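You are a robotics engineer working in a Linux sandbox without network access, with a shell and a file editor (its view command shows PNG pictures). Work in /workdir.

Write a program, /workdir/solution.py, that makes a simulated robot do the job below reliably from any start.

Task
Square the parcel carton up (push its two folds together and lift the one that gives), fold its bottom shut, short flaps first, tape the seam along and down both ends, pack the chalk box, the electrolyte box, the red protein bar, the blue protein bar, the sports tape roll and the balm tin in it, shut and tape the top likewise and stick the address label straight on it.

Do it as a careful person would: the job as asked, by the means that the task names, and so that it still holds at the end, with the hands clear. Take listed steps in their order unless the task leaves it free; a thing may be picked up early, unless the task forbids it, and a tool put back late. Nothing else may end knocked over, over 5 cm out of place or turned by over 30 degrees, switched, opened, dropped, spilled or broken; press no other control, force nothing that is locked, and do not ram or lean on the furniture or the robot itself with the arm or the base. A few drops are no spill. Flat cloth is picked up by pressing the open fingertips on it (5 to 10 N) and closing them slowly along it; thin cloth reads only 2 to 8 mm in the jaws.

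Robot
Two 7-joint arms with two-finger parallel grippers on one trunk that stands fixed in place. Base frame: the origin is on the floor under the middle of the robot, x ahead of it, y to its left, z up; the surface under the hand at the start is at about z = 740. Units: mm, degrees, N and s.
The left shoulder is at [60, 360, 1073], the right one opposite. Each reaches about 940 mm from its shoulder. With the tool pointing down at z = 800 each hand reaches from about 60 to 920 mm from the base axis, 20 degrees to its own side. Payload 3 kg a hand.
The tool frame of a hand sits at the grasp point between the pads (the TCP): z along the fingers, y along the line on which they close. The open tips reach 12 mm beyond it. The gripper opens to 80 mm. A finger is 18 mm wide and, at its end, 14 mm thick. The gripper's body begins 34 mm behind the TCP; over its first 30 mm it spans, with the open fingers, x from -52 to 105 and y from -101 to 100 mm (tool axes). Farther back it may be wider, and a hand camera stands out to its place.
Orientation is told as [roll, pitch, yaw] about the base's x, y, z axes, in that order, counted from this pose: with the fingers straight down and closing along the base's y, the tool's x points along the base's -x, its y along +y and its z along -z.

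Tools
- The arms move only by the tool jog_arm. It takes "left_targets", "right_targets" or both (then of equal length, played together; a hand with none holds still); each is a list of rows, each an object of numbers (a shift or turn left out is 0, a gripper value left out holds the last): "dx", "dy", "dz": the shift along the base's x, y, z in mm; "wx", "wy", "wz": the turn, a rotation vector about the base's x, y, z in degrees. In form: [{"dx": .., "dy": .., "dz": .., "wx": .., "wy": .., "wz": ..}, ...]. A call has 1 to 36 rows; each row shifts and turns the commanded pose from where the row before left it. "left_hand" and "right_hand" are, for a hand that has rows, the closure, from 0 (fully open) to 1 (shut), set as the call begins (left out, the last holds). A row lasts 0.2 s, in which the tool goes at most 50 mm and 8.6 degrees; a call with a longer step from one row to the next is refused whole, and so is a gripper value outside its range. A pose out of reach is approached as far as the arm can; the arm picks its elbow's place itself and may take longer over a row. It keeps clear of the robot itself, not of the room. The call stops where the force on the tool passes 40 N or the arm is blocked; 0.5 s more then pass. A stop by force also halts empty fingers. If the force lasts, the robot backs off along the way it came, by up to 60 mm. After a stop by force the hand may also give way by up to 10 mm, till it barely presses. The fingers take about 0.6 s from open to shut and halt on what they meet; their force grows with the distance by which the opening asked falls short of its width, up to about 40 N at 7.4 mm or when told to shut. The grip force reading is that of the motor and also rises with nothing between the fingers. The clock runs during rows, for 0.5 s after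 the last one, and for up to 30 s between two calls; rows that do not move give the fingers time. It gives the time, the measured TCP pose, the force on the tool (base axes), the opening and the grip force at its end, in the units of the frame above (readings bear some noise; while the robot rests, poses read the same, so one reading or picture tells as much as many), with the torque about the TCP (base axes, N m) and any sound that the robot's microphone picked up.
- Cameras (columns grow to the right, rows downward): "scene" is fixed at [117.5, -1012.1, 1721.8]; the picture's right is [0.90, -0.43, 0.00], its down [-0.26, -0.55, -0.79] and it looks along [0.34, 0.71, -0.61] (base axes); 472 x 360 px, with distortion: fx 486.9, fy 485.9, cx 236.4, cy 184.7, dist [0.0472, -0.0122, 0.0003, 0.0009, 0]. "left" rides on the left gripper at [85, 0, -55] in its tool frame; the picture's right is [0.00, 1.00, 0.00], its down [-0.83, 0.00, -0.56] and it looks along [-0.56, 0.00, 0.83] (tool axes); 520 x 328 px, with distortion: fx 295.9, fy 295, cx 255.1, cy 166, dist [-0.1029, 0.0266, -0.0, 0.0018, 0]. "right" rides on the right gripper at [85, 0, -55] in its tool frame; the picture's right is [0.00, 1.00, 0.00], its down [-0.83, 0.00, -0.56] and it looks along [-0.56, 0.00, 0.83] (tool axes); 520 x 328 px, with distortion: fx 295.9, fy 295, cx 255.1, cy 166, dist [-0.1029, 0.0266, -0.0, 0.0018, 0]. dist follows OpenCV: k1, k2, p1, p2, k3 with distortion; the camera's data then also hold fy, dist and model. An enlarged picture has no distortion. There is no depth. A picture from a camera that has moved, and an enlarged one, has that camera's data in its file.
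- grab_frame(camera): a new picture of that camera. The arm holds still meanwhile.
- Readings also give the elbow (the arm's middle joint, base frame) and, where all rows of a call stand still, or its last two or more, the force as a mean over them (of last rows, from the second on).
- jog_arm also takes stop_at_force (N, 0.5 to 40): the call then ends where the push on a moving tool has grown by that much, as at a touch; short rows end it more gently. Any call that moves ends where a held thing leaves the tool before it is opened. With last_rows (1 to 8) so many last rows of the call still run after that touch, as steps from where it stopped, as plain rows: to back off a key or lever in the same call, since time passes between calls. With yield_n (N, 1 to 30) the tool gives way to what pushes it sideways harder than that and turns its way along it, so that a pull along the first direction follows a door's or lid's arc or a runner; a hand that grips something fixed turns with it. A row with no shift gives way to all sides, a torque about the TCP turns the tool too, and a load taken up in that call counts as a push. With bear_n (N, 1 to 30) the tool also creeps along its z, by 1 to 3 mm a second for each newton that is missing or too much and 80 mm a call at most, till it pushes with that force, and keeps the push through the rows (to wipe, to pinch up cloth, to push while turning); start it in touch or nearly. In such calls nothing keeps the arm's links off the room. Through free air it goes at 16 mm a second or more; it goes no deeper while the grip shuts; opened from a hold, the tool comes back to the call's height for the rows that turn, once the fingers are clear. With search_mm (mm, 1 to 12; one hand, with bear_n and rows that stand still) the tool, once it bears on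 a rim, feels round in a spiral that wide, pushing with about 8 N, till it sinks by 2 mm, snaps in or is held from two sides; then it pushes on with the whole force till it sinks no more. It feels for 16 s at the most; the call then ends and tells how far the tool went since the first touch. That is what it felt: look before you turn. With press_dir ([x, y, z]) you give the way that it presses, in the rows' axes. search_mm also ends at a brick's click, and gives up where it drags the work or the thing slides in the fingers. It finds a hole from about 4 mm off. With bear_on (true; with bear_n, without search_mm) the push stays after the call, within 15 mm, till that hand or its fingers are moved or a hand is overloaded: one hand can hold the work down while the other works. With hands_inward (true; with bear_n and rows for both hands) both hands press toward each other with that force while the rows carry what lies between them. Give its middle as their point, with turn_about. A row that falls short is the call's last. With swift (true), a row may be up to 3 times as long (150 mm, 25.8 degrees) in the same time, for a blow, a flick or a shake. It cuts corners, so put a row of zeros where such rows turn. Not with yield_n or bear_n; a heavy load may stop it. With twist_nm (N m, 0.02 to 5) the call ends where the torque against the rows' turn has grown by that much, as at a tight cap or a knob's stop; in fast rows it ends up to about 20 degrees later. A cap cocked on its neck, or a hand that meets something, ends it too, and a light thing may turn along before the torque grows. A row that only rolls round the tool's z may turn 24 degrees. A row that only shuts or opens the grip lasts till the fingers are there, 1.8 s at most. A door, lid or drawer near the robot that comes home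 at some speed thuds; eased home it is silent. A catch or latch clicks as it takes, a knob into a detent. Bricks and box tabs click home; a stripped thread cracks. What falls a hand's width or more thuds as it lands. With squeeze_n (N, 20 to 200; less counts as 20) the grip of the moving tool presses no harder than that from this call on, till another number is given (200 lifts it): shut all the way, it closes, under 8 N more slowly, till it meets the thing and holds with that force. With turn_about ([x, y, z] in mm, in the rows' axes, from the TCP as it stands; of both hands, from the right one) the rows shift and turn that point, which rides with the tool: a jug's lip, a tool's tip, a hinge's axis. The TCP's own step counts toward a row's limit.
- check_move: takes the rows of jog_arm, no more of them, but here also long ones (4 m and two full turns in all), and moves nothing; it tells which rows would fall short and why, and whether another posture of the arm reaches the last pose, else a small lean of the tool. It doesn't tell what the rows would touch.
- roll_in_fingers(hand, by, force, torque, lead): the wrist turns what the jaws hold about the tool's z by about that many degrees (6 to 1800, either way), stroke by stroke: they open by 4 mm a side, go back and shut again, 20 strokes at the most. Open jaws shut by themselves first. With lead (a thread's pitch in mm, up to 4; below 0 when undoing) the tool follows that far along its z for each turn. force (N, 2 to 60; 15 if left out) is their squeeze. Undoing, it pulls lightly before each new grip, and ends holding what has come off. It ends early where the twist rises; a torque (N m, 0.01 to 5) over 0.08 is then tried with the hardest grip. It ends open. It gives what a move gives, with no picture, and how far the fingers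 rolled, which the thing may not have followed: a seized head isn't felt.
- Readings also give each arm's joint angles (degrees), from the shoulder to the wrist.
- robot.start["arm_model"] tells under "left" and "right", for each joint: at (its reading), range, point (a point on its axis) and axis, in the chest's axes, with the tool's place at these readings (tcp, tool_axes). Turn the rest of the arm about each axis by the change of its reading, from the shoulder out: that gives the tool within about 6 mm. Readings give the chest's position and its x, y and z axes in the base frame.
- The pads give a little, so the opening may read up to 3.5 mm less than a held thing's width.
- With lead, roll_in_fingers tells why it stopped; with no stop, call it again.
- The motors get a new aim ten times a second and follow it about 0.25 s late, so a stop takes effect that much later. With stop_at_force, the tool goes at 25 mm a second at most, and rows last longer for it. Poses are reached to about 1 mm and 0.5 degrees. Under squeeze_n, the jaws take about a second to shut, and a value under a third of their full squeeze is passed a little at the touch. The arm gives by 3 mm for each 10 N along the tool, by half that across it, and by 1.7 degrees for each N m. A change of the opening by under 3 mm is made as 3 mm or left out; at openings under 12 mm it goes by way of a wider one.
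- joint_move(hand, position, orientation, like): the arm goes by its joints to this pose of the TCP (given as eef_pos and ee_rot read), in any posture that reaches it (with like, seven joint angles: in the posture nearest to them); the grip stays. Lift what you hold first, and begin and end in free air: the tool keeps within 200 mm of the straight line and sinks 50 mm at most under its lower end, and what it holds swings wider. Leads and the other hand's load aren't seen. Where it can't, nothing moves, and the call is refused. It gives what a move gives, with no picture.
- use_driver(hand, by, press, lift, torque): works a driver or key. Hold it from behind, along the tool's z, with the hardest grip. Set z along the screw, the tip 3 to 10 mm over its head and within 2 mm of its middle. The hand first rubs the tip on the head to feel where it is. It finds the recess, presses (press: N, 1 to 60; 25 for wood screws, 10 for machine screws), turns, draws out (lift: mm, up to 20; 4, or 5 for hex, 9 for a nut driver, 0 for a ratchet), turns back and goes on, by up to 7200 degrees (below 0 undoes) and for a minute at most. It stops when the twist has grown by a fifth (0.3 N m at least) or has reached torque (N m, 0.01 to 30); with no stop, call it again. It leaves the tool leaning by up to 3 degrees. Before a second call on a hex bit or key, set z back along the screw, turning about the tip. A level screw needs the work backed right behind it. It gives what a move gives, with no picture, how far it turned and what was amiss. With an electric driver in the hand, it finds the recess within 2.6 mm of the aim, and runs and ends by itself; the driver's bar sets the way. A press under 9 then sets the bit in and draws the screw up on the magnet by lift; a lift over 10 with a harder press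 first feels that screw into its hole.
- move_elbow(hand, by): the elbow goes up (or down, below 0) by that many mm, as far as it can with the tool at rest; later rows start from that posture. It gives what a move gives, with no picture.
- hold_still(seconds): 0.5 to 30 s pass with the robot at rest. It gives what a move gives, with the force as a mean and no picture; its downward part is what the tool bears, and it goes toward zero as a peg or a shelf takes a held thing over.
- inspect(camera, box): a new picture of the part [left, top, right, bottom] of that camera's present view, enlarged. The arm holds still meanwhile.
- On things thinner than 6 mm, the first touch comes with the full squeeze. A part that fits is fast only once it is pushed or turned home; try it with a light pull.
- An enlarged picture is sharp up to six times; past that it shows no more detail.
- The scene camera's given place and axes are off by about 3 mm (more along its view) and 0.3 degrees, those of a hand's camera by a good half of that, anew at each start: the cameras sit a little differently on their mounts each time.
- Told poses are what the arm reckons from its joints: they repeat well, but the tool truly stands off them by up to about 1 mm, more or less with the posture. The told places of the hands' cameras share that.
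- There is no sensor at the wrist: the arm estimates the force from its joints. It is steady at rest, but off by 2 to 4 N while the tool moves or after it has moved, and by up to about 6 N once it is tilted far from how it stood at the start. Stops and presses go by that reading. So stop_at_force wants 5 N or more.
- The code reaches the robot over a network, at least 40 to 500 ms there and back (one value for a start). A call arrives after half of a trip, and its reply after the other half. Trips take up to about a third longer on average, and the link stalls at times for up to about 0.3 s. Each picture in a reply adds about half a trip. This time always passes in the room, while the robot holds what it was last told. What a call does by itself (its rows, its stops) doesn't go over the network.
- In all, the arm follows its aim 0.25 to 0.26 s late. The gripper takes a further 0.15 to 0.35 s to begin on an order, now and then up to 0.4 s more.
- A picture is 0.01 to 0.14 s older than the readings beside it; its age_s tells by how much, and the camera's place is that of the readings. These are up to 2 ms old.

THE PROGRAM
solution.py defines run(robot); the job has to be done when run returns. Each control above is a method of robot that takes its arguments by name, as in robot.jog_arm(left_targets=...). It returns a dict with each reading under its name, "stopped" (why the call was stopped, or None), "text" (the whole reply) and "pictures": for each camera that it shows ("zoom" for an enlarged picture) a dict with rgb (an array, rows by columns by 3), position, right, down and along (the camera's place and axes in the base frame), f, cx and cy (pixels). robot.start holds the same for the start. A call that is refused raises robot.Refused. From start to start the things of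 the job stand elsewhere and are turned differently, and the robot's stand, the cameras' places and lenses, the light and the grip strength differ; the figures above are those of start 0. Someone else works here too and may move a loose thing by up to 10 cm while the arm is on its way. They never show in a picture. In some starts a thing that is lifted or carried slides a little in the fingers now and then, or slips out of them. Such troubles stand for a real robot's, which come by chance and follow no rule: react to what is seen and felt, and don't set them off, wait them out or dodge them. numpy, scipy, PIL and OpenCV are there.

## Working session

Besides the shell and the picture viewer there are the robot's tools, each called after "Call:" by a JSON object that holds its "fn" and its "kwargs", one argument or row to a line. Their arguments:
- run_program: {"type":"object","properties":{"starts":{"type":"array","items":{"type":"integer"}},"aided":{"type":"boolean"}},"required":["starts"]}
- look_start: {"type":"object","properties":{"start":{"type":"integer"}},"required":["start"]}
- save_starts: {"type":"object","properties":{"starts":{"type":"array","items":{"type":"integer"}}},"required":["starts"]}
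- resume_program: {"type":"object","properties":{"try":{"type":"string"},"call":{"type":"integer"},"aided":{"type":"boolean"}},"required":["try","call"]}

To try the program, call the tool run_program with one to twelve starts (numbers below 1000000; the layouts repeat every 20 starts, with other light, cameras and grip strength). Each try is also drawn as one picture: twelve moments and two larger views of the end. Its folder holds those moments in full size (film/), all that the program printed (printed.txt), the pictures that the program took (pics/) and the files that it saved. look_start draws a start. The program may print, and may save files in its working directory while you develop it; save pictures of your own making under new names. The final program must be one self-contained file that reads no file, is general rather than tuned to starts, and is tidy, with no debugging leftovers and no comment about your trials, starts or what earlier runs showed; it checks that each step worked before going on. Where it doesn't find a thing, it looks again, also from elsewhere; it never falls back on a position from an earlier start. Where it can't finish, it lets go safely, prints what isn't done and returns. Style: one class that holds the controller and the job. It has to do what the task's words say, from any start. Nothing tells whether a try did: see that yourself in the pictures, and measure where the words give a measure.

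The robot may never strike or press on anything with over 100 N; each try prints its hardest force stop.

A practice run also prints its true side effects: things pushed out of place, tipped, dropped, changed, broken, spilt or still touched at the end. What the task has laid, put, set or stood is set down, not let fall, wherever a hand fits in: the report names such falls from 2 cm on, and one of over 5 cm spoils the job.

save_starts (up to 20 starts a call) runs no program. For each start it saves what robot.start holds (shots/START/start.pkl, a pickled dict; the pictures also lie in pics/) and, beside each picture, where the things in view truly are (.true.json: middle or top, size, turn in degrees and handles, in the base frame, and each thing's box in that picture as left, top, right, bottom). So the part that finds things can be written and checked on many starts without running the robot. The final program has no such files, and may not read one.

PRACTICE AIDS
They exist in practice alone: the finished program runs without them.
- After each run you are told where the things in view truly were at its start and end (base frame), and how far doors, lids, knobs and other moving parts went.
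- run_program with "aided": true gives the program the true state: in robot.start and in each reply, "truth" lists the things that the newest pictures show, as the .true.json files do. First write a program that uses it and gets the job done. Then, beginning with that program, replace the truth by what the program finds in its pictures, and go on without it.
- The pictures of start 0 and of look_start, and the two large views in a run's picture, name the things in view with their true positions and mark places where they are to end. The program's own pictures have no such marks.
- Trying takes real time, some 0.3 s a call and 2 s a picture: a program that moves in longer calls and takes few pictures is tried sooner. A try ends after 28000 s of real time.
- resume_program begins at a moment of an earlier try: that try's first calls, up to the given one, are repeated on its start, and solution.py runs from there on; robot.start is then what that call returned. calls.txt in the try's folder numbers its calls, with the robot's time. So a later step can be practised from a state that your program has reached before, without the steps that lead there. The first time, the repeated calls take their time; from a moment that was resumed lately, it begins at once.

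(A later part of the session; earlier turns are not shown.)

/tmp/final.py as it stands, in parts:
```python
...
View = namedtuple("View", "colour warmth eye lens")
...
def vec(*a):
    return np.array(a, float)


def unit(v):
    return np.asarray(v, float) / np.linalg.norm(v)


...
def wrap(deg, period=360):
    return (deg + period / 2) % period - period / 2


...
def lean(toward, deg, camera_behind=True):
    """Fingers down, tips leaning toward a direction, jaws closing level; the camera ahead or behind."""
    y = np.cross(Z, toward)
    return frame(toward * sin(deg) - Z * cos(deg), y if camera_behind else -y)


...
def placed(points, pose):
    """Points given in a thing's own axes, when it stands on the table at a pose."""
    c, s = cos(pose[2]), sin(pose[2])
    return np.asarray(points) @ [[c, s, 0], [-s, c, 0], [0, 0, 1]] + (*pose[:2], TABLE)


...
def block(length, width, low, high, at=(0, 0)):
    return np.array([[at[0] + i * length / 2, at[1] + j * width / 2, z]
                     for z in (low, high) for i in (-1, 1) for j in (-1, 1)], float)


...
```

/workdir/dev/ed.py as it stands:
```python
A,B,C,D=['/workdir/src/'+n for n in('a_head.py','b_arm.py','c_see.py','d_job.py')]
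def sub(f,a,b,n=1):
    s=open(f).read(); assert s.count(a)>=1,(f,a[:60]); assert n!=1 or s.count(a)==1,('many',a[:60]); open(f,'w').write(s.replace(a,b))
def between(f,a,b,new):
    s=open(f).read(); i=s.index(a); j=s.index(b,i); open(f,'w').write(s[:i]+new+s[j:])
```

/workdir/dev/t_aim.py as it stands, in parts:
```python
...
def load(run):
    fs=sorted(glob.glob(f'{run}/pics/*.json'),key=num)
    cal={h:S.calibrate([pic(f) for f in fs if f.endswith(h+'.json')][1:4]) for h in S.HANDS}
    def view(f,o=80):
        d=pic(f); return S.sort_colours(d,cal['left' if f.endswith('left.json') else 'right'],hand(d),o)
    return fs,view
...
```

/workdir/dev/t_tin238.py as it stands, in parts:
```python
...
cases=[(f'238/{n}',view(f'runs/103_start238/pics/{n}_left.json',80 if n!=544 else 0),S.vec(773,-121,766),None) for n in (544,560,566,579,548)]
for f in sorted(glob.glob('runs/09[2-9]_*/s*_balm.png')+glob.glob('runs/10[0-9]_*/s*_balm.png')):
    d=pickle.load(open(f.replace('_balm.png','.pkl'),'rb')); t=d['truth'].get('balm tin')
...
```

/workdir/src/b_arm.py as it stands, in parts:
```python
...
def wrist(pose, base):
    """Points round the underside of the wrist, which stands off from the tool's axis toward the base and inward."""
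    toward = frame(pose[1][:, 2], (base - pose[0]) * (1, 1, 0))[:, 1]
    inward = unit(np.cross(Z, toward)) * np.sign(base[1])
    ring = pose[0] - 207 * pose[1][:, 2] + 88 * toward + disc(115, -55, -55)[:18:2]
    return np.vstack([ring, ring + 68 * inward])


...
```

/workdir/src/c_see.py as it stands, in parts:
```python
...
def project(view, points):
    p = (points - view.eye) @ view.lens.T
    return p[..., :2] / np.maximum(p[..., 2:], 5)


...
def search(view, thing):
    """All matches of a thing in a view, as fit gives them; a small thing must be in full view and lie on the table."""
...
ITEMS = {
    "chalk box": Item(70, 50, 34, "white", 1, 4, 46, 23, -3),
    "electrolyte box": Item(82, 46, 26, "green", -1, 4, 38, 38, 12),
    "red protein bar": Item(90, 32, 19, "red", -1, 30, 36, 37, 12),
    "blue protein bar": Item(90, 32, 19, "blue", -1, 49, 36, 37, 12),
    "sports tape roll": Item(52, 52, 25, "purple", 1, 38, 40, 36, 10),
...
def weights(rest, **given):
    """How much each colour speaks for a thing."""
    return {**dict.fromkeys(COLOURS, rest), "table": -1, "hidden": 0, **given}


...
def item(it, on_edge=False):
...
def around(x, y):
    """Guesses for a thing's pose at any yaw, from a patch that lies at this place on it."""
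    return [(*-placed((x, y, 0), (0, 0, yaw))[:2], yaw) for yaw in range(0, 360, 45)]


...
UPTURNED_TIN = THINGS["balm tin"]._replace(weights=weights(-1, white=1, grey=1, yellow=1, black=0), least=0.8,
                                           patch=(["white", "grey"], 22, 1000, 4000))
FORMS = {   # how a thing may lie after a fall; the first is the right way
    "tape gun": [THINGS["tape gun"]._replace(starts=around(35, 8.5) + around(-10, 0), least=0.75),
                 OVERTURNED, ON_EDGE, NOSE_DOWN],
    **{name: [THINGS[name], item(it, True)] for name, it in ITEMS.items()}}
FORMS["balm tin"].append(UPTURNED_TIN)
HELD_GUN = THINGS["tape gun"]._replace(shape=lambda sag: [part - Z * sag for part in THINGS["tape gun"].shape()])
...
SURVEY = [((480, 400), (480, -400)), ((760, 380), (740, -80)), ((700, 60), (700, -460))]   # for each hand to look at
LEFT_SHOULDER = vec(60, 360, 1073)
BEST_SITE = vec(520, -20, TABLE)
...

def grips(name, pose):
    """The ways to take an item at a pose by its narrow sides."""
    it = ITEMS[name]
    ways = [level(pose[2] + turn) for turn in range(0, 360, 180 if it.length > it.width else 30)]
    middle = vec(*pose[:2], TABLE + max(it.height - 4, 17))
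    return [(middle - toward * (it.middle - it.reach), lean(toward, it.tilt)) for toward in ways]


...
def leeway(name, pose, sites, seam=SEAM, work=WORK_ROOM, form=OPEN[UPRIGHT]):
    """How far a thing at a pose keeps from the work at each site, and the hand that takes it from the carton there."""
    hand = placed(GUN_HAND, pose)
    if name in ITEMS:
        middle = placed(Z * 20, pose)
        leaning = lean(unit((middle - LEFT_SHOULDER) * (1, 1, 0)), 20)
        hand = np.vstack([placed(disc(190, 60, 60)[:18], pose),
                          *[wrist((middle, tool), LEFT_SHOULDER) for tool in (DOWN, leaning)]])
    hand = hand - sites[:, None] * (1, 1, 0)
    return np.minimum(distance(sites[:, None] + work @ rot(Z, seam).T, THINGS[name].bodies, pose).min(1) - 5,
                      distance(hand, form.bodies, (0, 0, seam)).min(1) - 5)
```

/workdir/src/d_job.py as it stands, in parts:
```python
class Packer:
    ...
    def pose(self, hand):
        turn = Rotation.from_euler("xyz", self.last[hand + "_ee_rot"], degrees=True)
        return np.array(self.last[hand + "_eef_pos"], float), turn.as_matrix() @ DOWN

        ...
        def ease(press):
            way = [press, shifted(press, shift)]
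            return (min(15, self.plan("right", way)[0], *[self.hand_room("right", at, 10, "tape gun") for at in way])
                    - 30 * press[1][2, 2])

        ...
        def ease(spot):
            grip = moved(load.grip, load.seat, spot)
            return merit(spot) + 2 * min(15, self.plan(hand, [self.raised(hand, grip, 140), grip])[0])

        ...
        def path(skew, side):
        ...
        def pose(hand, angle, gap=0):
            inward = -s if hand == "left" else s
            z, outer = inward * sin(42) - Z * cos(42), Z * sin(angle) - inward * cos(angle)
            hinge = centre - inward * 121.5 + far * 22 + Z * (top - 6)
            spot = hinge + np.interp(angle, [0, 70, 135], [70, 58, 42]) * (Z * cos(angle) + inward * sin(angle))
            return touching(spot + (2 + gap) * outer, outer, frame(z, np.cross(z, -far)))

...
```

```bash
cd /workdir; cat dev/fake.py; echo '#####'; cat dev/dbg.py; echo '####'; cat dev/pv.py
```

```text
"""kinematic dry run: fake.py layouts... ; prints per step the least joint room and the least hand clearance"""
import sys,glob,pickle,inspect,time,collections; sys.path.insert(0,'/workdir/dev')
for f in sorted(glob.glob('/workdir/src/[a-y]_*.py')): exec(compile(open(f).read(),f,'exec'))
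import lays
found=pickle.load(open('/workdir/dev/found.pkl','rb'))
BARE=pickle.load(open('/workdir/dev/bare.pkl','rb'))
WALL=990
class Fake:
    class Refused(Exception): pass
    def __init__(s,i):
        s.start=pickle.load(open(f'/workdir/shots/{i}/start.pkl','rb')); s.t=0; s.calls=0; s.ones=0
        ch=np.array(s.start['chest position'],float); s.arms={h:read_arm(s.start['arm_model'][h],ch) for h in HANDS}
        s.q={h:np.radians(s.start[h+'_joint angles']) for h in HANDS}; s.o=dict(left=80,right=80); s.low={}
        s.P={h:tuple(v[0] for v in forward(s.arms[h],s.q[h][None])[:2]) for h in HANDS}; s.start.update(s.rep())
    def rep(s):
        r=dict(clock=s.t,stopped=None,text='heard: rip'); s.calls+=1
        for h in HANDS:
            r[h+'_eef_pos']=s.P[h][0]; r[h+'_ee_rot']=Rotation.from_matrix(s.P[h][1]@DOWN).as_euler('xyz',degrees=True); r[h+'_opening']=s.o[h]; r[h+'_joint angles']=np.degrees(s.q[h]); r[h+'_wrist_force']=Z*2.5*s.ones; r[h+'_grasp_force']=24
        return r
    def where(s):
        fr=[f.function for f in inspect.stack(0)]
        return [f for f in fr if f in vars(Packer) and f not in('move','nudge','set_jaws','swing','turn_joints','run','sightings','attempt','lift','approach','grasp')]+['-']
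    def note(s,key,v):
        s.low[key]=min(s.low.get(key,1e9),v)
    def check(s,h,w):
        b=s.b; o=HANDS[h=='left']; tcp,R=s.P[h]; pts=tcp+b.outline(h)@R.T
        if w in('open_tube',): pts=pts[:-18]
        for n,p in b.poses.items():
            if n!='carton': s.note((w,h[0],n),distance(pts,b.things[n].bodies,p).min())
        sk=skeleton(s.arms[h],s.q[h][None])[0]
        for n,p in b.poses.items(): s.note((w,h[0],n.split()[0]+'/arm'),distance(sk[10:26],b.things[n].bodies,p).min()-60)
        if h in b.loads and b.loads[h].name=='tape gun': s.note((w,h[0],'load/arm'),cKDTree(skeleton(s.arms[o],s.q[o][None])[0]).query(pts[-len(b.loads[h].points):])[0].min()-55)
        s.note((w,h[0],'table/arm'),sk[10:26,2].min()-TABLE-55)
    def jog_arm(s,**k):
        W=s.where(); w=W[0]
        for h in HANDS:
            if h+'_hand' in k:
                o=80*(1-k[h+'_hand'])
                if o==0: o={'stand_up':3.3,'true_up':3.3,'fold_long':3.3,'take_gun':22,'take_label':.2}.get(w,0)
                if o==0 and w=='pick': o=ITEMS[s.b.item].width-1
                s.o[h]=o
        n=len(k.get('left_targets') or k['right_targets']); assert 1<=n<=36; s.ones=s.ones+1 if n<=2 else 0
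        for j in range(n):
            for h in HANDS:
                if h+'_targets' not in k: continue
                r=k[h+'_targets'][j]; d=vec(r['dx'],r['dy'],r['dz']); t=vec(r['wx'],r['wy'],r['wz']); assert np.linalg.norm(d)<=50 and np.linalg.norm(t)<=8.6,(w,d,t)
                if not (d.any() or abs(t).max()>1e-6): continue
                s.P[h]=s.P[h][0]+d,Rotation.from_rotvec(t,degrees=True).as_matrix()@s.P[h][1]
                o=HANDS[h=='left']; oth=skeleton(s.arms[o],s.q[o][None])[0]; q,room=solve(s.arms[h],s.P[h],s.q[h][None],4,lambda l:np.full(len(l),1e3)); s.q[h]=q[0]
                s.note((w,h[0],'JOINT'),room[0]); s.note((w,h[0],'ARMS'),(np.linalg.norm(skeleton(s.arms[h],q)[0,10:,None]-oth,axis=2).min()-120)/2); s.check(h,w)
        s.t+=n*.2+.8; return s.rep()
    def joint_move(s,hand,position,orientation,like):
        w=s.where()[0]; q0=s.q[hand]
        for q in np.linspace(q0,np.radians(like),12):
            s.q[hand]=q; s.P[hand]=tuple(v[0] for v in forward(s.arms[hand],q[None])[:2]); s.check(hand,w+'~')
        s.t+=1+np.degrees(abs(q-q0).max())/40; return s.rep()
    def hold_still(s,seconds): s.t+=seconds; return s.rep()
class Dry(Packer):
    def trace(s,tag,cam=None):
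        if tag.startswith(("site","swing","aside","spot","rake","way","slid")): s.notes.append(tag+('' if tag[1]!='w' else ':'+s.robot.where()[1]))
    def planned(s,h,room,path): pass
    def look(s,h): return None
    def sight(s,name,views,rigid=1): return True
    def pick(s,name): old=getattr(s,'item',None); s.item=name; Packer.pick(s,name); s.item=old
    def inside(s,*a): pass
    def roller_in_hand(s): return (GUN_ROLLER - GUN_GRIP) @ GUN_TOOL
    def trouble(s): raise
    def lies_inside(s,name):
        Packer.lies_inside(s,name); return True
    def watch(s):
        if s.things['carton'] is STANDING_TUBE and s.poses['carton'][3]>80: s.poses['carton'][3]=88
        return Packer.watch(s)
    def survey(s):
        F=found[s.i]; T=lays.truth(s.i)
        s.poses={'carton':vec(*F['flat']),'tape gun':vec(*F['gun']),'label':vec(*F['label']),'leaflet':vec(*F['leaflet']),**{n:vec(*T[n]['centre'][:2],T[n]['yaw']) for n in ITEMS}}
        for spots in SURVEY: s.move(**{h: viewpoint(vec(*spot, TABLE), X, np.interp(spot[0], [450, 900], [5, 25]), 560) for h, spot in zip(HANDS, spots)})
        s.corners=np.percentile(BARE[s.i][:,:2],[1,99],axis=0); s.corners[0,0]+=70*(s.i==14); s.corners[1,0]=WALL; s.fence(); s.choose_site()
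        if s.force_site is not None: s.site=vec(*s.force_site,TABLE)
Packer.trace=Packer.planned=None
fit=lambda v,t,g,r=0:(1,np.array(g,float)); share=lambda *a:.1; taped=lambda *a:[1]; patches=lambda *a:[]; carried=lambda *a:None
def dry(i,site=None,steps=None):
    r=Fake(i); b=Dry(r); r.b=b; b.i=i; b.notes=[]; b.force_site=site
    for k,(what,step) in enumerate(b.steps()):
        if steps is None or k<steps: step()
    return r,b
if __name__=='__main__':
    for i in map(int,sys.argv[1:]):
        t0=time.time(); r,b=dry(i)
        bad=[f'{w}.{h}.{n.split()[0] if "/" not in n else n}={v:.0f}' for (w,h,n),v in r.low.items() if v<(9 if n=='JOINT' else 2 if n=='ARMS' else 0) and not (w=='open_tube' and n=='tape gun' and v>-4) and not (w in('pick',) and n in ITEMS) and not (w=='take_gun' and n=='tape gun') and not (w=='take_label' and n=='label') and not (w=='fold_long' and n=='ARMS' and v>-6)]
        print(i,*b.notes,'t%.0f calls %d cpu%.0f'%(r.t,r.calls,time.time()-t0),'\n    ',*bad,flush=True)
#####


# ---- DEBUG ----
import json, time, pickle, base64, traceback
from PIL import Image
ARM_MODEL = {'left': {'at': [1.29, -12.35, 0.11, 143.59, -0.06, 48.71, 1.34], 'range': [[-164.0, 164.0], [-99.0, 99.0], [-164.0, 164.0], [6.0, 174.0], [-164.0, 164.0], [-33.0, 179.0], [-209.0, 119.0]], 'point': [[60.0, 360.0, 0.0], [60.0, 360.0, 0.0], [-7.6, 361.5, 308.7], [73.0, 359.5, 326.3], [416.0, 351.3, 135.3], [416.0, 351.3, 135.3], [504.1, 349.2, 28.3]], 'axis': [[0.0, 0.0, -1.0], [0.0225, 0.9997, 0.0], [0.2139, -0.0048, -0.9768], [0.0244, 0.9997, 0.0004], [-0.7518, 0.0181, 0.6592], [0.0251, 0.9997, 0.0012], [-0.0009, -0.0012, 1.0]], 'slides': [False, False, False, False, False, False, False], 'tcp': [504.2, 349.3, -71.7], 'tool_axes': [[-1.0, 0.0018, -0.0009], [0.0018, 1.0, 0.0012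], [0.0009, 0.0012, -1.0]]}, 'right': {'at': [30.84, -3.15, 4.28, 127.99, 0.32, 55.28, 34.98], 'range': [[-164.0, 164.0], [-99.0, 99.0], [-164.0, 164.0], [6.0, 174.0], [-164.0, 164.0], [-33.0, 179.0], [-209.0, 119.0]], 'point': [[60.0, -360.0, 0.0], [60.0, -360.0, 0.0], [45.1, -368.9, 315.5], [112.5, -321.5, 320.0], [409.2, -113.6, 168.3], [409.2, -113.6, 168.3], [481.1, -63.4, 61.1]], 'axis': [[0.0, 0.0, 1.0], [-0.5126, 0.8586, 0.0], [-0.0471, -0.0281, 0.9985], [-0.5752, 0.818, -0.0041], [0.6726, 0.4701, -0.5715], [-0.5726, 0.8198, 0.0005], [-0.0023, -0.001, -1.0]], 'slides': [False, False, False, False, False, False, False], 'tcp': [480.9, -63.5, -38.9], 'tool_axes': [[-1.0, 0.0008, 0.0023], [0.0008, 1.0, -0.001], [-0.0023, -0.001, -1.0]]}}
MAXT = 4; PICS = True; JOINTS = (); STOP = None; RESUME = None; TORQUE = ()
PAL = dict(table=(60,90,110),grey=(128,128,128),card=(190,140,90),red=(255,0,0),green=(0,200,0),blue=(0,0,255),purple=(170,0,220),yellow=(255,255,0),orange=(255,130,0),white=(255,255,255),black=(0,0,0),hidden=(255,170,200))
SHAPES = dict(FLAT=FLAT, LYING=LYING_TUBE, STANDING=STANDING_TUBE, SIDE=ON_ITS_SIDE, **{f'{n}{t}': d[t] for n, d in dict(OPEN=OPEN, HALF=HALF_OPEN, SHUT=SHUT).items() for t in d})
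def shape_name(t): return [n for n, s in SHAPES.items() if s is t][0]
def log(*a):
    print(*a, file=open('log.txt', 'a'))
class Stop(BaseException): pass
class Proxy:
    def __init__(s, r): s.r = r; s.n = 0; s.start = r.start; s.Refused = r.Refused; s.heard = []; s.T = {}
    def __getattr__(s, name):
        def call(**k):
            s.n += 1
            try: rep = getattr(s.r, name)(**k)
            except s.Refused as w: log('   refused', name, str(w)[:100]); raise
            s.heard += [l.split(':', 1)[-1].strip() for l in rep['text'].split('\n') if 'heard' in l]
            if name == 'grab_frame': s.T = {t['name']: t for t in rep.get('truth', [])}
            if rep['stopped'] and not k.get('stop_at_force'): log('   STOPPED #%d' % s.n, name, rep['stopped'][:150])
            return rep
        return call
def _keep(pic, name):
    Image.fromarray(pic['rgb']).save(f'{name}.png')
    json.dump({k: (v.tolist() if isinstance(v, np.ndarray) else v) for k, v in pic.items() if k != 'rgb'}, open(f'{name}.json', 'w'))
def _state(self):
    return dict(n=self.robot.n, cameras=self.cameras, poses=self.poses, shape=shape_name(self.things['carton']), site=self.site, loads={h: tuple(l) for h, l in self.loads.items()}, aim=self.aim,
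                extra={k: v for k, v in vars(self).items() if k not in ('robot', 'last', 'arms', 'aim', 'loads', 'cameras', 'things', 'poses', 'site', 'raw', 'steps', 'truths', 'pic')}, model=self.robot.start['arm_model'])
def _trace(self, tag, cam='scene'):
    self.k = getattr(self, 'k', 0) + 1
    if tag.startswith('=='):
        self.step = getattr(self, 'step', -1) + 1
        pickle.dump(_state(self), open(f'state{self.step}.pkl', 'wb'))
        log(tag, 'step', self.step, '#%d' % self.robot.n, 't%.0f' % self.last['clock'])
        if STOP is not None and self.step >= STOP: raise Stop
        return
    T = {}
    if PICS and cam:
        _keep(self.robot.grab_frame(camera=cam)['pictures'][cam], f't{self.k:03d}_' + tag.split()[0]); T = self.robot.T
    c = T.get('parcel carton', {})
    if tag.startswith('inhand') and 'red tape gun' in T:
        g = T['red tape gun']; p, R = self.pose('right'); a, b = [GUN_GRIP + GUN_TOOL @ R.T @ (np.array(x) - p) for x in (g['centre'], g['handles'][0])]; tag += ' true %s %s' % (a.round(), b.round())
    ang = {''.join(w[0] for w in n.split()[2:]) if not n.startswith('parcel carton b') else 'k' + ''.join(w[0] for w in n.split()[3:]): t['now'] for n, t in T.items() if 'now' in t}
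    f = lambda h: str(np.round(self.last[h + '_wrist_force']).astype(int).tolist()).replace(' ', '') + (' T' + str(np.round(self.last[h + '_ft_torque'], 2).tolist()).replace(' ', '') if h in TORQUE else '') + ' o%.1f' % self.opening(h) + (' g%.0f' % self.last[h + '_grasp_force'] if tag.startswith('lifted') and h == 'right' else '') + ' m%.0f' % np.degrees(np.minimum(self.joints(h) - self.arms[h].low, self.arms[h].high - self.joints(h))).min()
    log(f'{self.k}', tag, '#%d t%.0f' % (self.robot.n, self.last['clock']), *([[int(x) for x in c['centre']], c.get('yaw'), c.get('tilt')] if c else []), ' '.join(f'{k}={v:.0f}' for k, v in sorted(ang.items()) if abs(v) > 2.5 and abs(v - 90) > 2.5), 'L', f('left'), 'R', f('right'), *dict.fromkeys(self.robot.heard))
    self.robot.heard = []
def _true(self, name, pose):
    T = self.truths
    if name != 'carton':
        t = [t for n, t in T.items() if n.endswith({'label': 'address label'}.get(name, name))]
        return '' if not t or name == 'leaflet' else 'err %.1f %.1f %.1f' % (*(pose[:2] - t[0]['centre'][:2]), wrap(pose[2] - t[0]['yaw'], 90))
    s = shape_name(self.things[name]); cs = []; ss = []
    if s == 'FLAT' and 'parcel carton' in T:
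        t = T['parcel carton']; return 'err %.1f %.1f %.1f' % (*(pose[:2] - t['centre'][:2] - 85 * level(t['yaw'])[:2]), wrap(pose[2] - t['yaw'], 90))
    if s[:4] in ('OPEN', 'HALF', 'SHUT'):
        for n, t in T.items():
            if 'flap' in n and 'pivot' in t:
                ax = unit(vec(*t['axis'][:2], 0)); long = n.split()[2] in ('front', 'back'); nr = np.cross(ax, Z)
                cs.append(min([vec(*t['pivot'][:2], 0) + k * nr * (87 if long else 121.5) for k in (1, -1)], key=lambda p: np.linalg.norm(p[:2] - pose[:2])))
                if long: ss.append(wrap(pose[2] - heading(ax), 180))
        if cs: return 'err %.1f %.1f %.1f' % (*(pose[:2] - np.mean(cs, 0)[:2]), np.mean(ss) if ss else np.nan)
    return ' '.join('%.0f' % t['now'] for n, t in T.items() if 'now' in t and 'flap' not in n)
def _seen(self, name, matches, views):
    self.k = getattr(self, 'k', 0) + 1
    quality, pose, thing = max(matches, key=lambda m: m[0])
    if name in self.fallen:
        log('      forms', *['%.2f' % max([m[0] for m in matches if m[2] is f] + [0]) for f in FORMS[name]], *[(t['centre'], t['yaw'], t['tilt']) for n, t in self.truths.items() if n.endswith(name)])
    log(f'{self.k}   see', shape_name(thing) if name == 'carton' else name, 'q%.2f' % quality, None if pose is None else pose.round().astype(int).tolist(), '' if pose is None else _true(self, name, pose), '' if quality >= thing.least else 'FAIL')
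    if len(views) <= 2:
        ims = []
        for v in views:
            im = np.array([PAL[c] for c in COLOURS], np.uint8)[v.colour]; raw = self.raw.get(id(v.colour), im).copy()
            if pose is not None:
                w, c = silhouette(v, thing.shape(*pose[3:]), pose); m = (c > 127).astype(np.uint8); e = m - cv2.erode(m, np.ones((3, 3))); im[w][e > 0] = raw[w][e > 0] = (0, 255, 255)
            ims.append(np.vstack([raw, im]))
        Image.fromarray(np.hstack(ims)).save(f's{self.k:03d}_{name.split()[0]}.png')
        pickle.dump(dict(name=name, shape=shape_name(self.things['carton']), pose=pose, before=self.poses.get(name), views=[tuple(v) for v in views], truth=self.truths), open(f's{self.k:03d}.pkl', 'wb'))
        self.truths = {}
_snap = Packer.snap; _look = Packer.look
def _snap2(self, hand):
    pic = _snap(self, hand); self.truths.update(self.robot.T); self.pic = pic
    return pic
def _look2(self, hand):
    v = _look(self, hand); p = self.pic
    self.raw = dict(list(self.raw.items())[-3:]); self.raw[id(v.colour)] = cv2.undistort(p['rgb'], np.array([[p['f'], 0, p['cx']], [0, p['fy'], p['cy']], [0, 0, 1]]), np.array(p['dist'])); del self.pic
    return v
def _planned(self, hand, room, path):
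    if room < 8: log('      plan', hand, 'room %.0f' % room, path[0][0].round())
_move = Packer.move; _tj = Packer.turn_joints
def _move2(self, *a, **k):
    try: return _move(self, *a, **k)
    finally:
        for h in JOINTS:
            if h in k: log('      q', h[0], np.degrees(self.joints(h)).round().astype(int).tolist(), self.pose(h)[0].round().astype(int).tolist())
def _tj2(self, hand, goal, *a):
    _tj(self, hand, goal, *a)
    if hand in JOINTS: log('      J', np.degrees(goal).round().astype(int).tolist(), '->', np.degrees(self.joints(hand)).round().astype(int).tolist())
def _trouble(self):
    log('TROUBLE', *[f'{f.name}:{f.lineno}' for f in traceback.extract_tb(__import__('sys').exc_info()[2])][1:-1], repr(__import__('sys').exc_info()[1])[:200]); self.trace('trouble')
    for h in HANDS: log('    ', h, self.pose(h)[0].round().astype(int).tolist(), np.degrees(self.joints(h)).round().astype(int).tolist())
    self.troubles = getattr(self, 'troubles', 0) + 1
    if self.troubles > MAXT: raise Stop
def _inside(self, name, view, spots):
    self.k += 1; c, s, far = self.place('carton'); t = [t for n, t in self.truths.items() if n.endswith(name)]
    log(self.k, '  inside', name, '%.4f' % spots, *[('true', int((t['centre'] - c) @ s), int((t['centre'] - c) @ far), int(t['centre'][2] - TABLE), int(wrap(t['yaw'] - heading(s), 90)), t['tilt']) for t in t])
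    Image.fromarray(np.vstack([self.raw[id(view.colour)], np.array([PAL[c] for c in COLOURS], np.uint8)[view.colour]])).save(f's{self.k:03d}_inside.png'); self.truths = {}
Packer.trace = _trace; Packer.seen = _seen; Packer.planned = _planned; Packer.snap = _snap2; Packer.look = _look2; Packer.move = _move2; Packer.turn_joints = _tj2; Packer.trouble = _trouble; Packer.inside = _inside
def begin(robot):
    S = pickle.loads(base64.b64decode(RESUME)) if RESUME else None
    if 'arm_model' not in robot.start: robot.start['arm_model'] = S['model'] if S else ARM_MODEL
    b = Packer(Proxy(robot)); b.raw = {}; b.truths = {}
    if S:
        b.robot.n = S['n']; b.things['carton'] = SHAPES[S['shape']]; vars(b).update(S['extra']); b.step -= 1
        for k in ('cameras', 'poses', 'site', 'aim'): setattr(b, k, S[k])
        b.loads = {h: Load(*l) for h, l in S['loads'].items()}
        steps = b.steps; first = b.step + 1; b.steps = lambda: steps()[first:]
    return b
def run(robot):
    b = begin(robot); t0 = time.process_time()
    try: b.run()
    except Stop: pass
    except Exception: log(traceback.format_exc()); raise
    log('end t%.0f cpu %.0f' % (b.last['clock'], time.process_time() - t0))
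####
import sys,time,glob; sys.path.insert(0,'/workdir/dev')
for f in sorted(glob.glob('/workdir/src/[a-c]_*.py')): exec(open(f).read())
import lays
from lays import truth, rundir
from ortho import load
PAL=dict(table=(60,90,110),grey=(128,128,128),card=(190,140,90),red=(255,0,0),green=(0,200,0),blue=(0,0,255),purple=(170,0,220),yellow=(255,255,0),orange=(255,130,0),white=(255,255,255),black=(0,0,0),hidden=(255,170,200))
def paint(view,*fits):
    im=np.array([PAL[c] for c in COLOURS],np.uint8)[view.colour]
    for parts,pose in fits:
        w,c=silhouette(view,parts,pose); m=(c>127).astype(np.uint8); e=m-cv2.erode(m,np.ones((3,3))); im[w][e>0]=(0,255,255)
    return im[...,::-1].copy()
def handpose(p):
    R=np.column_stack([p['right'],p['down'],p['along']])@np.array([[0,1,0],[-0.8290,0,-0.5592],[-0.5592,0,0.8290]]); return p['position']-R@CAMERA,R
def see(p,cal,o=80): return sort_colours(p,cal,handpose(p),o)
def survey(i):
    P={n:load(rundir(i)+'/'+n) for n in ('items','tools','flat')+(('back',) if i>=10 else ())}
    cl,cr=calibrate([P['items']]),calibrate([p for n,p in P.items() if n!='items'])
    return {n:see(p,cl if n=='items' else cr) for n,p in P.items()}
def grid(ims,cols,out='/tmp/m.png',scale=1):
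    ims=list(ims)+[ims[0]*0]*(-len(ims)%cols)
    M=np.vstack([np.hstack(ims[k:k+cols]) for k in range(0,len(ims),cols)])
    cv2.imwrite(out,cv2.resize(M,None,fx=scale,fy=scale,interpolation=cv2.INTER_AREA))
def run_survey(d):
    P={h:[load(f[:-4]) for f in sorted(glob.glob(f'{d}/pics/*_{h}.png'))[1:4]] for h in HANDS}
    cal={h:calibrate(P[h]) for h in HANDS}
    return [(p,see(p,cal[h])) for h in HANDS for p in P[h]],cal
```

```bash
cd /workdir; sed -n 1,200p dev/tails101.py | cut -c1-260; cat > dev/t_tin2.py <<'EOF'
import sys,glob,pickle; sys.path.insert(0,'/workdir/dev')
for f in sorted(glob.glob('/workdir/src/[a-c]_*.py')): exec(open(f).read())
cases=[(a,View(*v),c,y) for a,v,c,y in pickle.load(open('/tmp/tincases.pkl','rb'))]
old=item(ITEMS['balm tin'],True)
forms={'flat':FORMS['balm tin'][0],'up':UPTURNED_TIN,'old':old,
 'A':old._replace(weights=weights(-1,yellow=1,white=1,grey=1,card=0,black=0),patch=(['yellow'],26,120,3000)),
 'B':old._replace(weights=weights(-1,yellow=1,white=1,grey=0.5,card=0,black=0,orange=0,green=0),patch=(['yellow'],26,120,3000)),
 'C':old._replace(weights=weights(-1,yellow=1,white=1,grey=1,card=0,black=0,orange=0,green=0),patch=(['yellow','white','grey'],26,500,5000)),
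}
for a,v,c,y in cases:
    out=[]
    for n,f in forms.items():
        ms=search(v,f); near=[m for m in ms if np.linalg.norm(m[1][:2]-c[:2])<45]; far=[m[0] for m in ms if np.linalg.norm(m[1][:2]-c[:2])>=45]
        q,p=max(near,key=lambda m:m[0]) if near else (0,c*0)
        out.append('%s %.2f(%d,%d,%d)/%.2f'%(n,q,*((p[:2]-c[:2])*(q>0)),wrap(p[2],180),max(far+[0])))
    print(a[:22],y,*out,flush=True)
EOF
OMP_NUM_THREADS=1 python3 dev/t_tin2.py
```

```text
import json,glob,numpy as np,os,sys,cv2
sys.path.insert(0,'/workdir')
import solution as S
from PIL import Image, ImageDraw
RUN=sys.argv[1]; starts=[int(a) for a in sys.argv[2:]]
def pic(f):
    d=json.load(open(f)); d={k:(np.array(v) if isinstance(v,list) else v) for k,v in d.items()}
    d['rgb']=np.asarray(Image.open(f[:-5]+'.png').convert('RGB')); return d
def hand(d):
    y=d['right']; z=0.83*d['along']-0.56*d['down']; z/=np.linalg.norm(z); x=np.cross(y,z)
    T=np.column_stack([x,y,z]); return d['position']-T@S.CAMERA,T
tiles=[]
for s in starts:
    fs=sorted(glob.glob(f'runs/{RUN}_start{s}/pics/*.json'),key=lambda f:int(os.path.basename(f).split('_')[0]))
    L=[(f,np.array(json.load(open(f))['along'])) for f in fs]
    cal={h:S.calibrate([pic(f) for f in fs if f.endswith(h+'.json')][1:4]) for h in S.HANDS}
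    pairs=[(f,g) for (f,a),(g,b) in zip(L,L[1:]) if f.endswith('left.json') and g.endswith('right.json') and abs(a[2]-b[2])<0.02 and np.linalg.norm(a[:2]+b[:2])<0.05 and (abs(a[2]+0.643)<.02 or abs(a[2]+.766)<.02)]
    out=[]
    if not pairs: print(s,"none"); continue
    for p in pairs:
        top=S.ON_LEGS if pic(p[0])["position"][2]+480*pic(p[0])["along"][2]>740+150 else S.UPRIGHT
        ds=[pic(f) for f in p]
        views=[S.sort_colours(d,cal[h],hand(d),80) for d,h in zip(ds,S.HANDS)]
        c=(ds[0]['position']+ds[1]['position'])/2; yaw=S.heading(ds[0]['position']-ds[1]['position'])
        g=S.vec(c[0],c[1],yaw)
        q,pose=S.fit(views,S.SHUT[top],g,True)
        tl=[]
        for d,v,side in zip(ds,views,(1,-1)):
            downs=np.arange(6,100,1.0)
            con=S.taped(v,[(123*side,top-x) for x in downs],pose)
            ref=np.median(con[4:28]); k=np.argmax(con<ref/2) if (con<ref/2).any() else len(con)-1
            tl.append(int(downs[k]))
            A,H=np.meshgrid(np.linspace(-60,60,160),np.linspace(-5,110,154))
            pts=np.stack([np.full_like(A,123*side),A,top-H],-1)
            K=np.array([[d['f'],0,d['cx']],[0,d['fy'],d['cy']],[0,0,1]])
            im=cv2.remap(cv2.undistort(d['rgb'],K,d['dist']),S.project(v,S.placed(pts,pose)).astype(np.float32),None,cv2.INTER_CUBIC)
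            im=im.astype(float); im=(im/np.percentile(im[30:120],98)*235).clip(0,255).astype('uint8')
            im=Image.fromarray(im); D=ImageDraw.Draw(im); y=int(55/115*154); D.line([(0,y),(20,y)],fill=(255,0,0)); D.line([(140,y),(160,y)],fill=(255,0,0))
            D.text((2,140),f"{s} {'bot' if top==S.ON_LEGS else 'top'} {'L' if side>0 else 'R'}",fill=(0,0,255)); tiles.append(im)
        out.append(f"q={q:.2f} off={np.round(pose-g,0)} tails={tl}")
    print(s,' | '.join(out))
M=Image.new('RGB',(162*8,156*((len(tiles)+7)//8)))
for k,t in enumerate(tiles): M.paste(t,((k%8)*162,(k//8)*156))
M.save(f'chk/tails{RUN}.png')
238/544 None flat 0.21(8,-8,0)/0.00 up 0.00(0,0,0)/0.63 old 0.52(0,-3,-16)/0.00 A 0.86(0,-3,-23)/0.00 B 0.86(0,-3,-20)/0.00 C 0.86(0,-3,-22)/0.54
238/560 None flat 0.00(0,0,0)/0.00 up 0.00(0,0,0)/0.36 old 0.00(0,0,-35)/0.00 A 0.80(-3,-8,-35)/0.00 B 0.76(-2,-8,-37)/0.00 C 0.80(-3,-7,-35)/0.77
238/566 None flat 0.18(4,-16,0)/0.00 up 0.00(0,0,0)/0.00 old 0.37(-4,-10,-48)/0.00 A 0.69(-3,-8,-37)/0.00 B 0.64(-2,-8,-38)/0.00 C 0.69(-2,-8,-34)/0.26
238/579 None flat 0.00(0,0,0)/0.00 up 0.00(0,0,0)/0.60 old 0.00(0,0,0)/0.00 A 0.80(0,-2,-21)/0.30 B 0.79(0,-2,-18)/0.30 C 0.80(0,-2,-20)/0.47
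238/548 None flat 0.00(0,0,0)/0.00 up 0.00(0,0,0)/0.00 old 0.00(0,0,-60)/0.00 A 0.00(0,0,2)/0.00 B 0.00(0,0,0)/0.00 C 0.00(0,0,3)/0.69
```

View /workdir/chk/tin_edge.png

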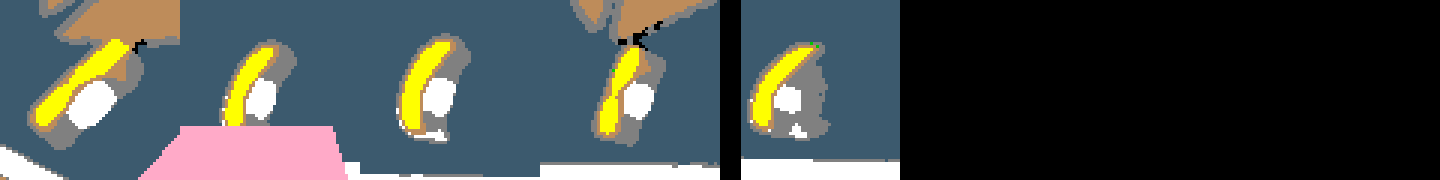

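```bash
cd /workdir; cat > dev/t_tin3.py <<'EOF'
import sys,glob,pickle; sys.path.insert(0,'/workdir/dev')
for f in sorted(glob.glob('/workdir/src/[a-c]_*.py')): exec(open(f).read())
old=item(ITEMS['balm tin'],True)
forms={'flat':FORMS['balm tin'][0],'up':UPTURNED_TIN,'old':old,
 'A':old._replace(weights=weights(-1,yellow=1,white=1,grey=1,card=0,black=0),patch=(['yellow'],26,120,6000))}
rows=[]
fs=sorted(glob.glob('runs/09[6-9]_*/s*_balm.png')+glob.glob('runs/100_*/s*_balm.png'))
k=0
for f in fs:
    d=pickle.load(open(f.replace('_balm.png','.pkl'),'rb')); t=d['truth'].get('balm tin')
    if not t or t['centre'][2]>775: continue
    k+=1
    if t['tilt']<60 and k%3: continue
    v=View(*d['views'][0]); c=vec(*t['centre']); q=[]
    for n,fm in forms.items():
        q.append(max([m[0] for m in search(v,fm) if np.linalg.norm(m[1][:2]-c[:2])<45]+[0]))
    rows.append((t['tilt'],np.linalg.norm(v.eye-c),*q))
rows=np.array(rows); np.set_printoptions(precision=2,suppress=True,linewidth=150)
fl=rows[rows[:,0]<60]; print(len(fl),'flat: margin flat+.06-A percentiles',np.percentile(fl[:,2]+.06-fl[:,5],[0,5,25,50,100]),'A',np.percentile(fl[:,5],[0,50,95,100]))
print(fl[np.argsort(fl[:,2]-fl[:,5])[:8]])
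print(rows[rows[:,0]>=60])
EOF
OMP_NUM_THREADS=1 python3 dev/t_tin3.py
```

```text
67 flat: margin flat+.06-A percentiles [-0.42 -0.28  0.08  0.21  0.3 ] A [0.   0.75 0.91 0.95]
[[  0.   485.11   0.39   0.     0.54   0.87]
 [  0.   487.79   0.38   0.     0.53   0.85]
 [  0.   490.25   0.45   0.     0.64   0.86]
 [  0.   490.65   0.5    0.     0.7    0.86]
 [  0.   484.37   0.56   0.     0.77   0.87]
 [  0.   501.79   0.65   0.     0.58   0.73]
 [  0.   599.01   0.84   0.     0.87   0.9 ]
 [  0.   490.94   0.89   0.     0.92   0.95]]
[]
```

```bash
cd /workdir; cat > dev/t_tin4.py <<'EOF'
import sys,glob,pickle; sys.path.insert(0,'/workdir/dev')
from pv import *
from PIL import Image
old=item(ITEMS['balm tin'],True)
forms={'flat':FORMS['balm tin'][0],'up':UPTURNED_TIN,'old':old,
 'A':old._replace(weights=weights(-1,yellow=1,white=1,grey=1,card=0,black=0),patch=(['yellow'],26,120,6000))}
fs=sorted(glob.glob('runs/09[2-9]_*/s*_balm.png')+glob.glob('runs/100_*/s*_balm.png'))
ims=[];keep=[]
for f in fs:
    d=pickle.load(open(f.replace('_balm.png','.pkl'),'rb')); t=d['truth'].get('balm tin')
    if not t or t['centre'][2]>775: continue
    v=View(*d['views'][0]); c=vec(*t['centre']); keep.append((f[5:],tuple(v),c))
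    q=max([m[0] for m in search(v,forms['flat']) if np.linalg.norm(m[1][:2]-c[:2])<45]+[0])
    if q<.7 or len(keep)<3:
        qs=[max([m[0] for m in search(v,fm) if np.linalg.norm(m[1][:2]-c[:2])<45]+[0]) for fm in forms.values()]
        if max(qs)<.3: continue
        print(f[5:],t['centre'],t['tilt'],np.round(qs,2))
        x,y=project(v,c).astype(int); I=Image.open(f)
        ims.append(np.vstack([np.asarray(I.crop((x-32,y-32+o,x+32,y+32+o)).resize((128,128),Image.NEAREST)) for o in (0,328)]))
pickle.dump(keep,open('/tmp/tinflat.pkl','wb')); print(len(keep))
ims=ims[:24]
while len(ims)%12: ims.append(0*ims[0])
Image.fromarray(np.vstack([np.hstack(ims[k:k+12]) for k in range(0,len(ims),12)])).save('chk/tin_flat.png')
EOF
OMP_NUM_THREADS=1 python3 dev/t_tin4.py
```

```text
092_start143/s130_balm.png [560.0, 391.0, 751.0] 0 [0.93 0.   0.78 0.74]
092_start143/s131_balm.png [560.0, 391.0, 751.0] 0 [0.91 0.   0.88 0.9 ]
092_start153/s140_balm.png [301.0, 271.0, 751.0] 0 [0.67 0.   0.59 0.73]
092_start153/s143_balm.png [388.0, 247.0, 751.0] 0 [0.13 0.   0.23 0.65]
094_start166/s135_balm.png [440.0, 392.0, 751.0] 0 [0.  0.  0.9 0.9]
100_start210/s137_balm.png [682.0, -39.0, 751.0] 0 [0.39 0.   0.54 0.87]
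100_start210/s139_balm.png [682.0, -39.0, 751.0] 0 [0.23 0.   0.34 0.81]
100_start213/s166_balm.png [301.0, 271.0, 751.0] 0 [0.65 0.   0.58 0.73]
100_start213/s169_balm.png [388.0, 247.0, 751.0] 0 [0.14 0.   0.25 0.67]
100_start219/s129_balm.png [651.0, -31.0, 751.0] 0 [0.56 0.   0.77 0.87]
100_start219/s132_balm.png [651.0, -31.0, 751.0] 0 [0.38 0.   0.53 0.85]
100_start219/s135_balm.png [651.0, -31.0, 751.0] 0 [0.45 0.   0.64 0.86]
100_start219/s140_balm.png [651.0, -31.0, 751.0] 0 [0.5  0.   0.7  0.86]
100_start219/s145_balm.png [651.0, -31.0, 751.0] 0 [0.44 0.   0.61 0.85]
100_start219/s152_balm.png [651.0, -31.0, 751.0] 0 [0.51 0.   0.7  0.86]
236
```

View /workdir/chk/tin_flat.png

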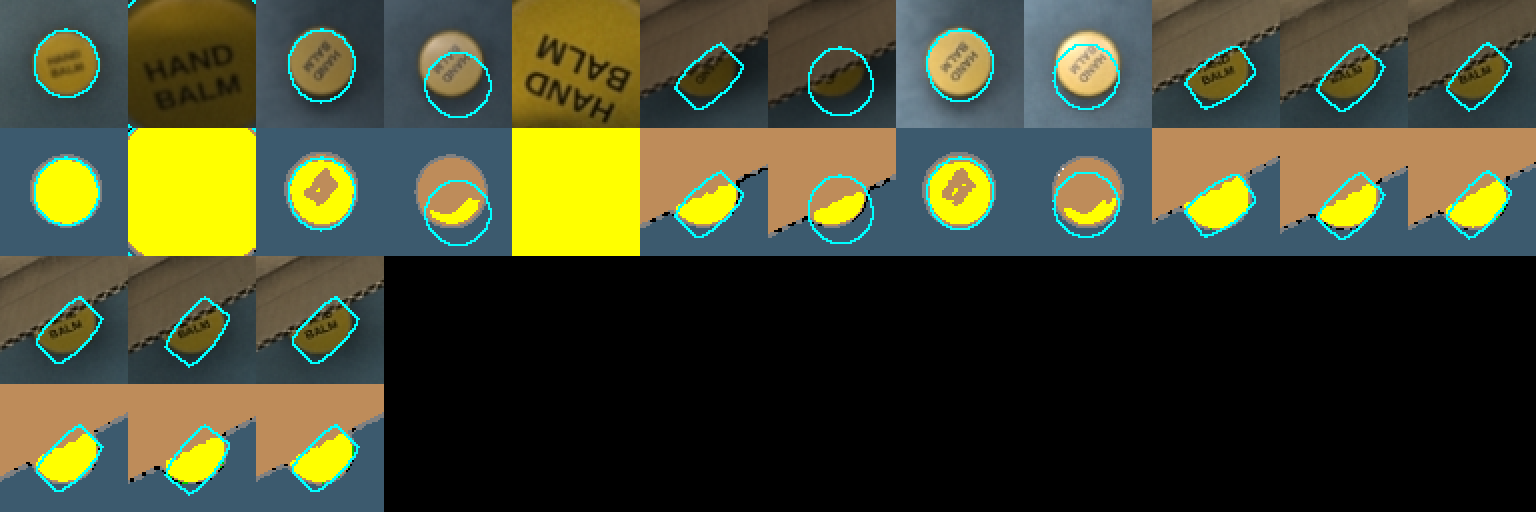

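```bash
cd /workdir; cat > /tmp/e1.py <<'EOF'
import sys; sys.path.insert(0,'/workdir/dev')
from ed import *
# tin on its rim
sub(C,'''FORMS = {   # how''','''TIN_ON_RIM = item(ITEMS["balm tin"], True)._replace(
    weights=weights(-1, yellow=1, white=1, grey=1, card=0, black=0), patch=(["yellow"], 26, 120, 6000),
    starts=around(0, -5), marks=[(block(30, 8, 48, 48, (0, 6)), "white", "grey")])
FORMS = {   # how''')
sub(C,'FORMS["balm tin"].append(UPTURNED_TIN)','FORMS["balm tin"] += [TIN_ON_RIM, UPTURNED_TIN]')
sub(C,'LEFT_SHOULDER = vec(60, 360, 1073)','SHOULDERS = dict(left=vec(60, 360, 1073), right=vec(60, -360, 1073))')
sub(C,'''def grips(name, pose):''','''def reaching_hand(pose):
    """The hand that takes an item at a pose: the left one, as far to the right as it reaches with ease."""
    return "right" if pose[1] < np.interp(pose[0], (600, 750), (-150, 0)) else "left"


def grips(name, pose):''')
sub(C,'''        middle = placed(Z * 20, pose)
        leaning = lean(unit((middle - LEFT_SHOULDER) * (1, 1, 0)), 20)''','''        middle, shoulder = placed(Z * 20, pose), SHOULDERS[reaching_hand(pose)]
        leaning = lean(unit((middle - shoulder) * (1, 1, 0)), 20)''')
sub(C,'wrist((middle, tool), LEFT_SHOULDER)','wrist((middle, tool), shoulder)')
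EOF
python3 /tmp/e1.py; cat > dev/t_tin2.py <<'EOF'
import sys,glob,pickle; sys.path.insert(0,'/workdir/dev')
for f in sorted(glob.glob('/workdir/src/[a-c]_*.py')): exec(open(f).read())
def q(v,f,c):
    ms=search(v,f); near=[m for m in ms if np.linalg.norm(m[1][:2]-c[:2])<45]; far=[m[0] for m in ms if np.linalg.norm(m[1][:2]-c[:2])>=45]
    return (*(max(near,key=lambda m:m[0]) if near else (0,c*0)),max(far+[0]))
for a,v,c,y in pickle.load(open('/tmp/tincases.pkl','rb')):
    r=q(View(*v),TIN_ON_RIM,c); print(a,'%.2f'%r[0],r[1].round(),'false %.2f'%r[2])
R=[]
for a,v,c in pickle.load(open('/tmp/tinflat.pkl','rb'))[::2]:
    r=q(View(*v),TIN_ON_RIM,c); R.append((r[0],r[2]))
    if max(R[-1])>.5: print(a,R[-1])
print(len(R),np.max(R,0))
EOF
time OMP_NUM_THREADS=1 python3 dev/t_tin2.py
```

```text
238/544 0.86 [ 773. -125.  -23.] false 0.00
238/560 0.81 [ 771. -129.  325.] false 0.00
238/566 0.69 [ 770. -130.  320.] false 0.00
238/579 0.80 [ 773. -123.  -20.] false 0.32
238/548 0.00 [ 774. -145.    3.] false 0.00
118 [0.18175515 0.        ]
real	0m11.402s
user	0m11.312s
sys	0m0.124s
```

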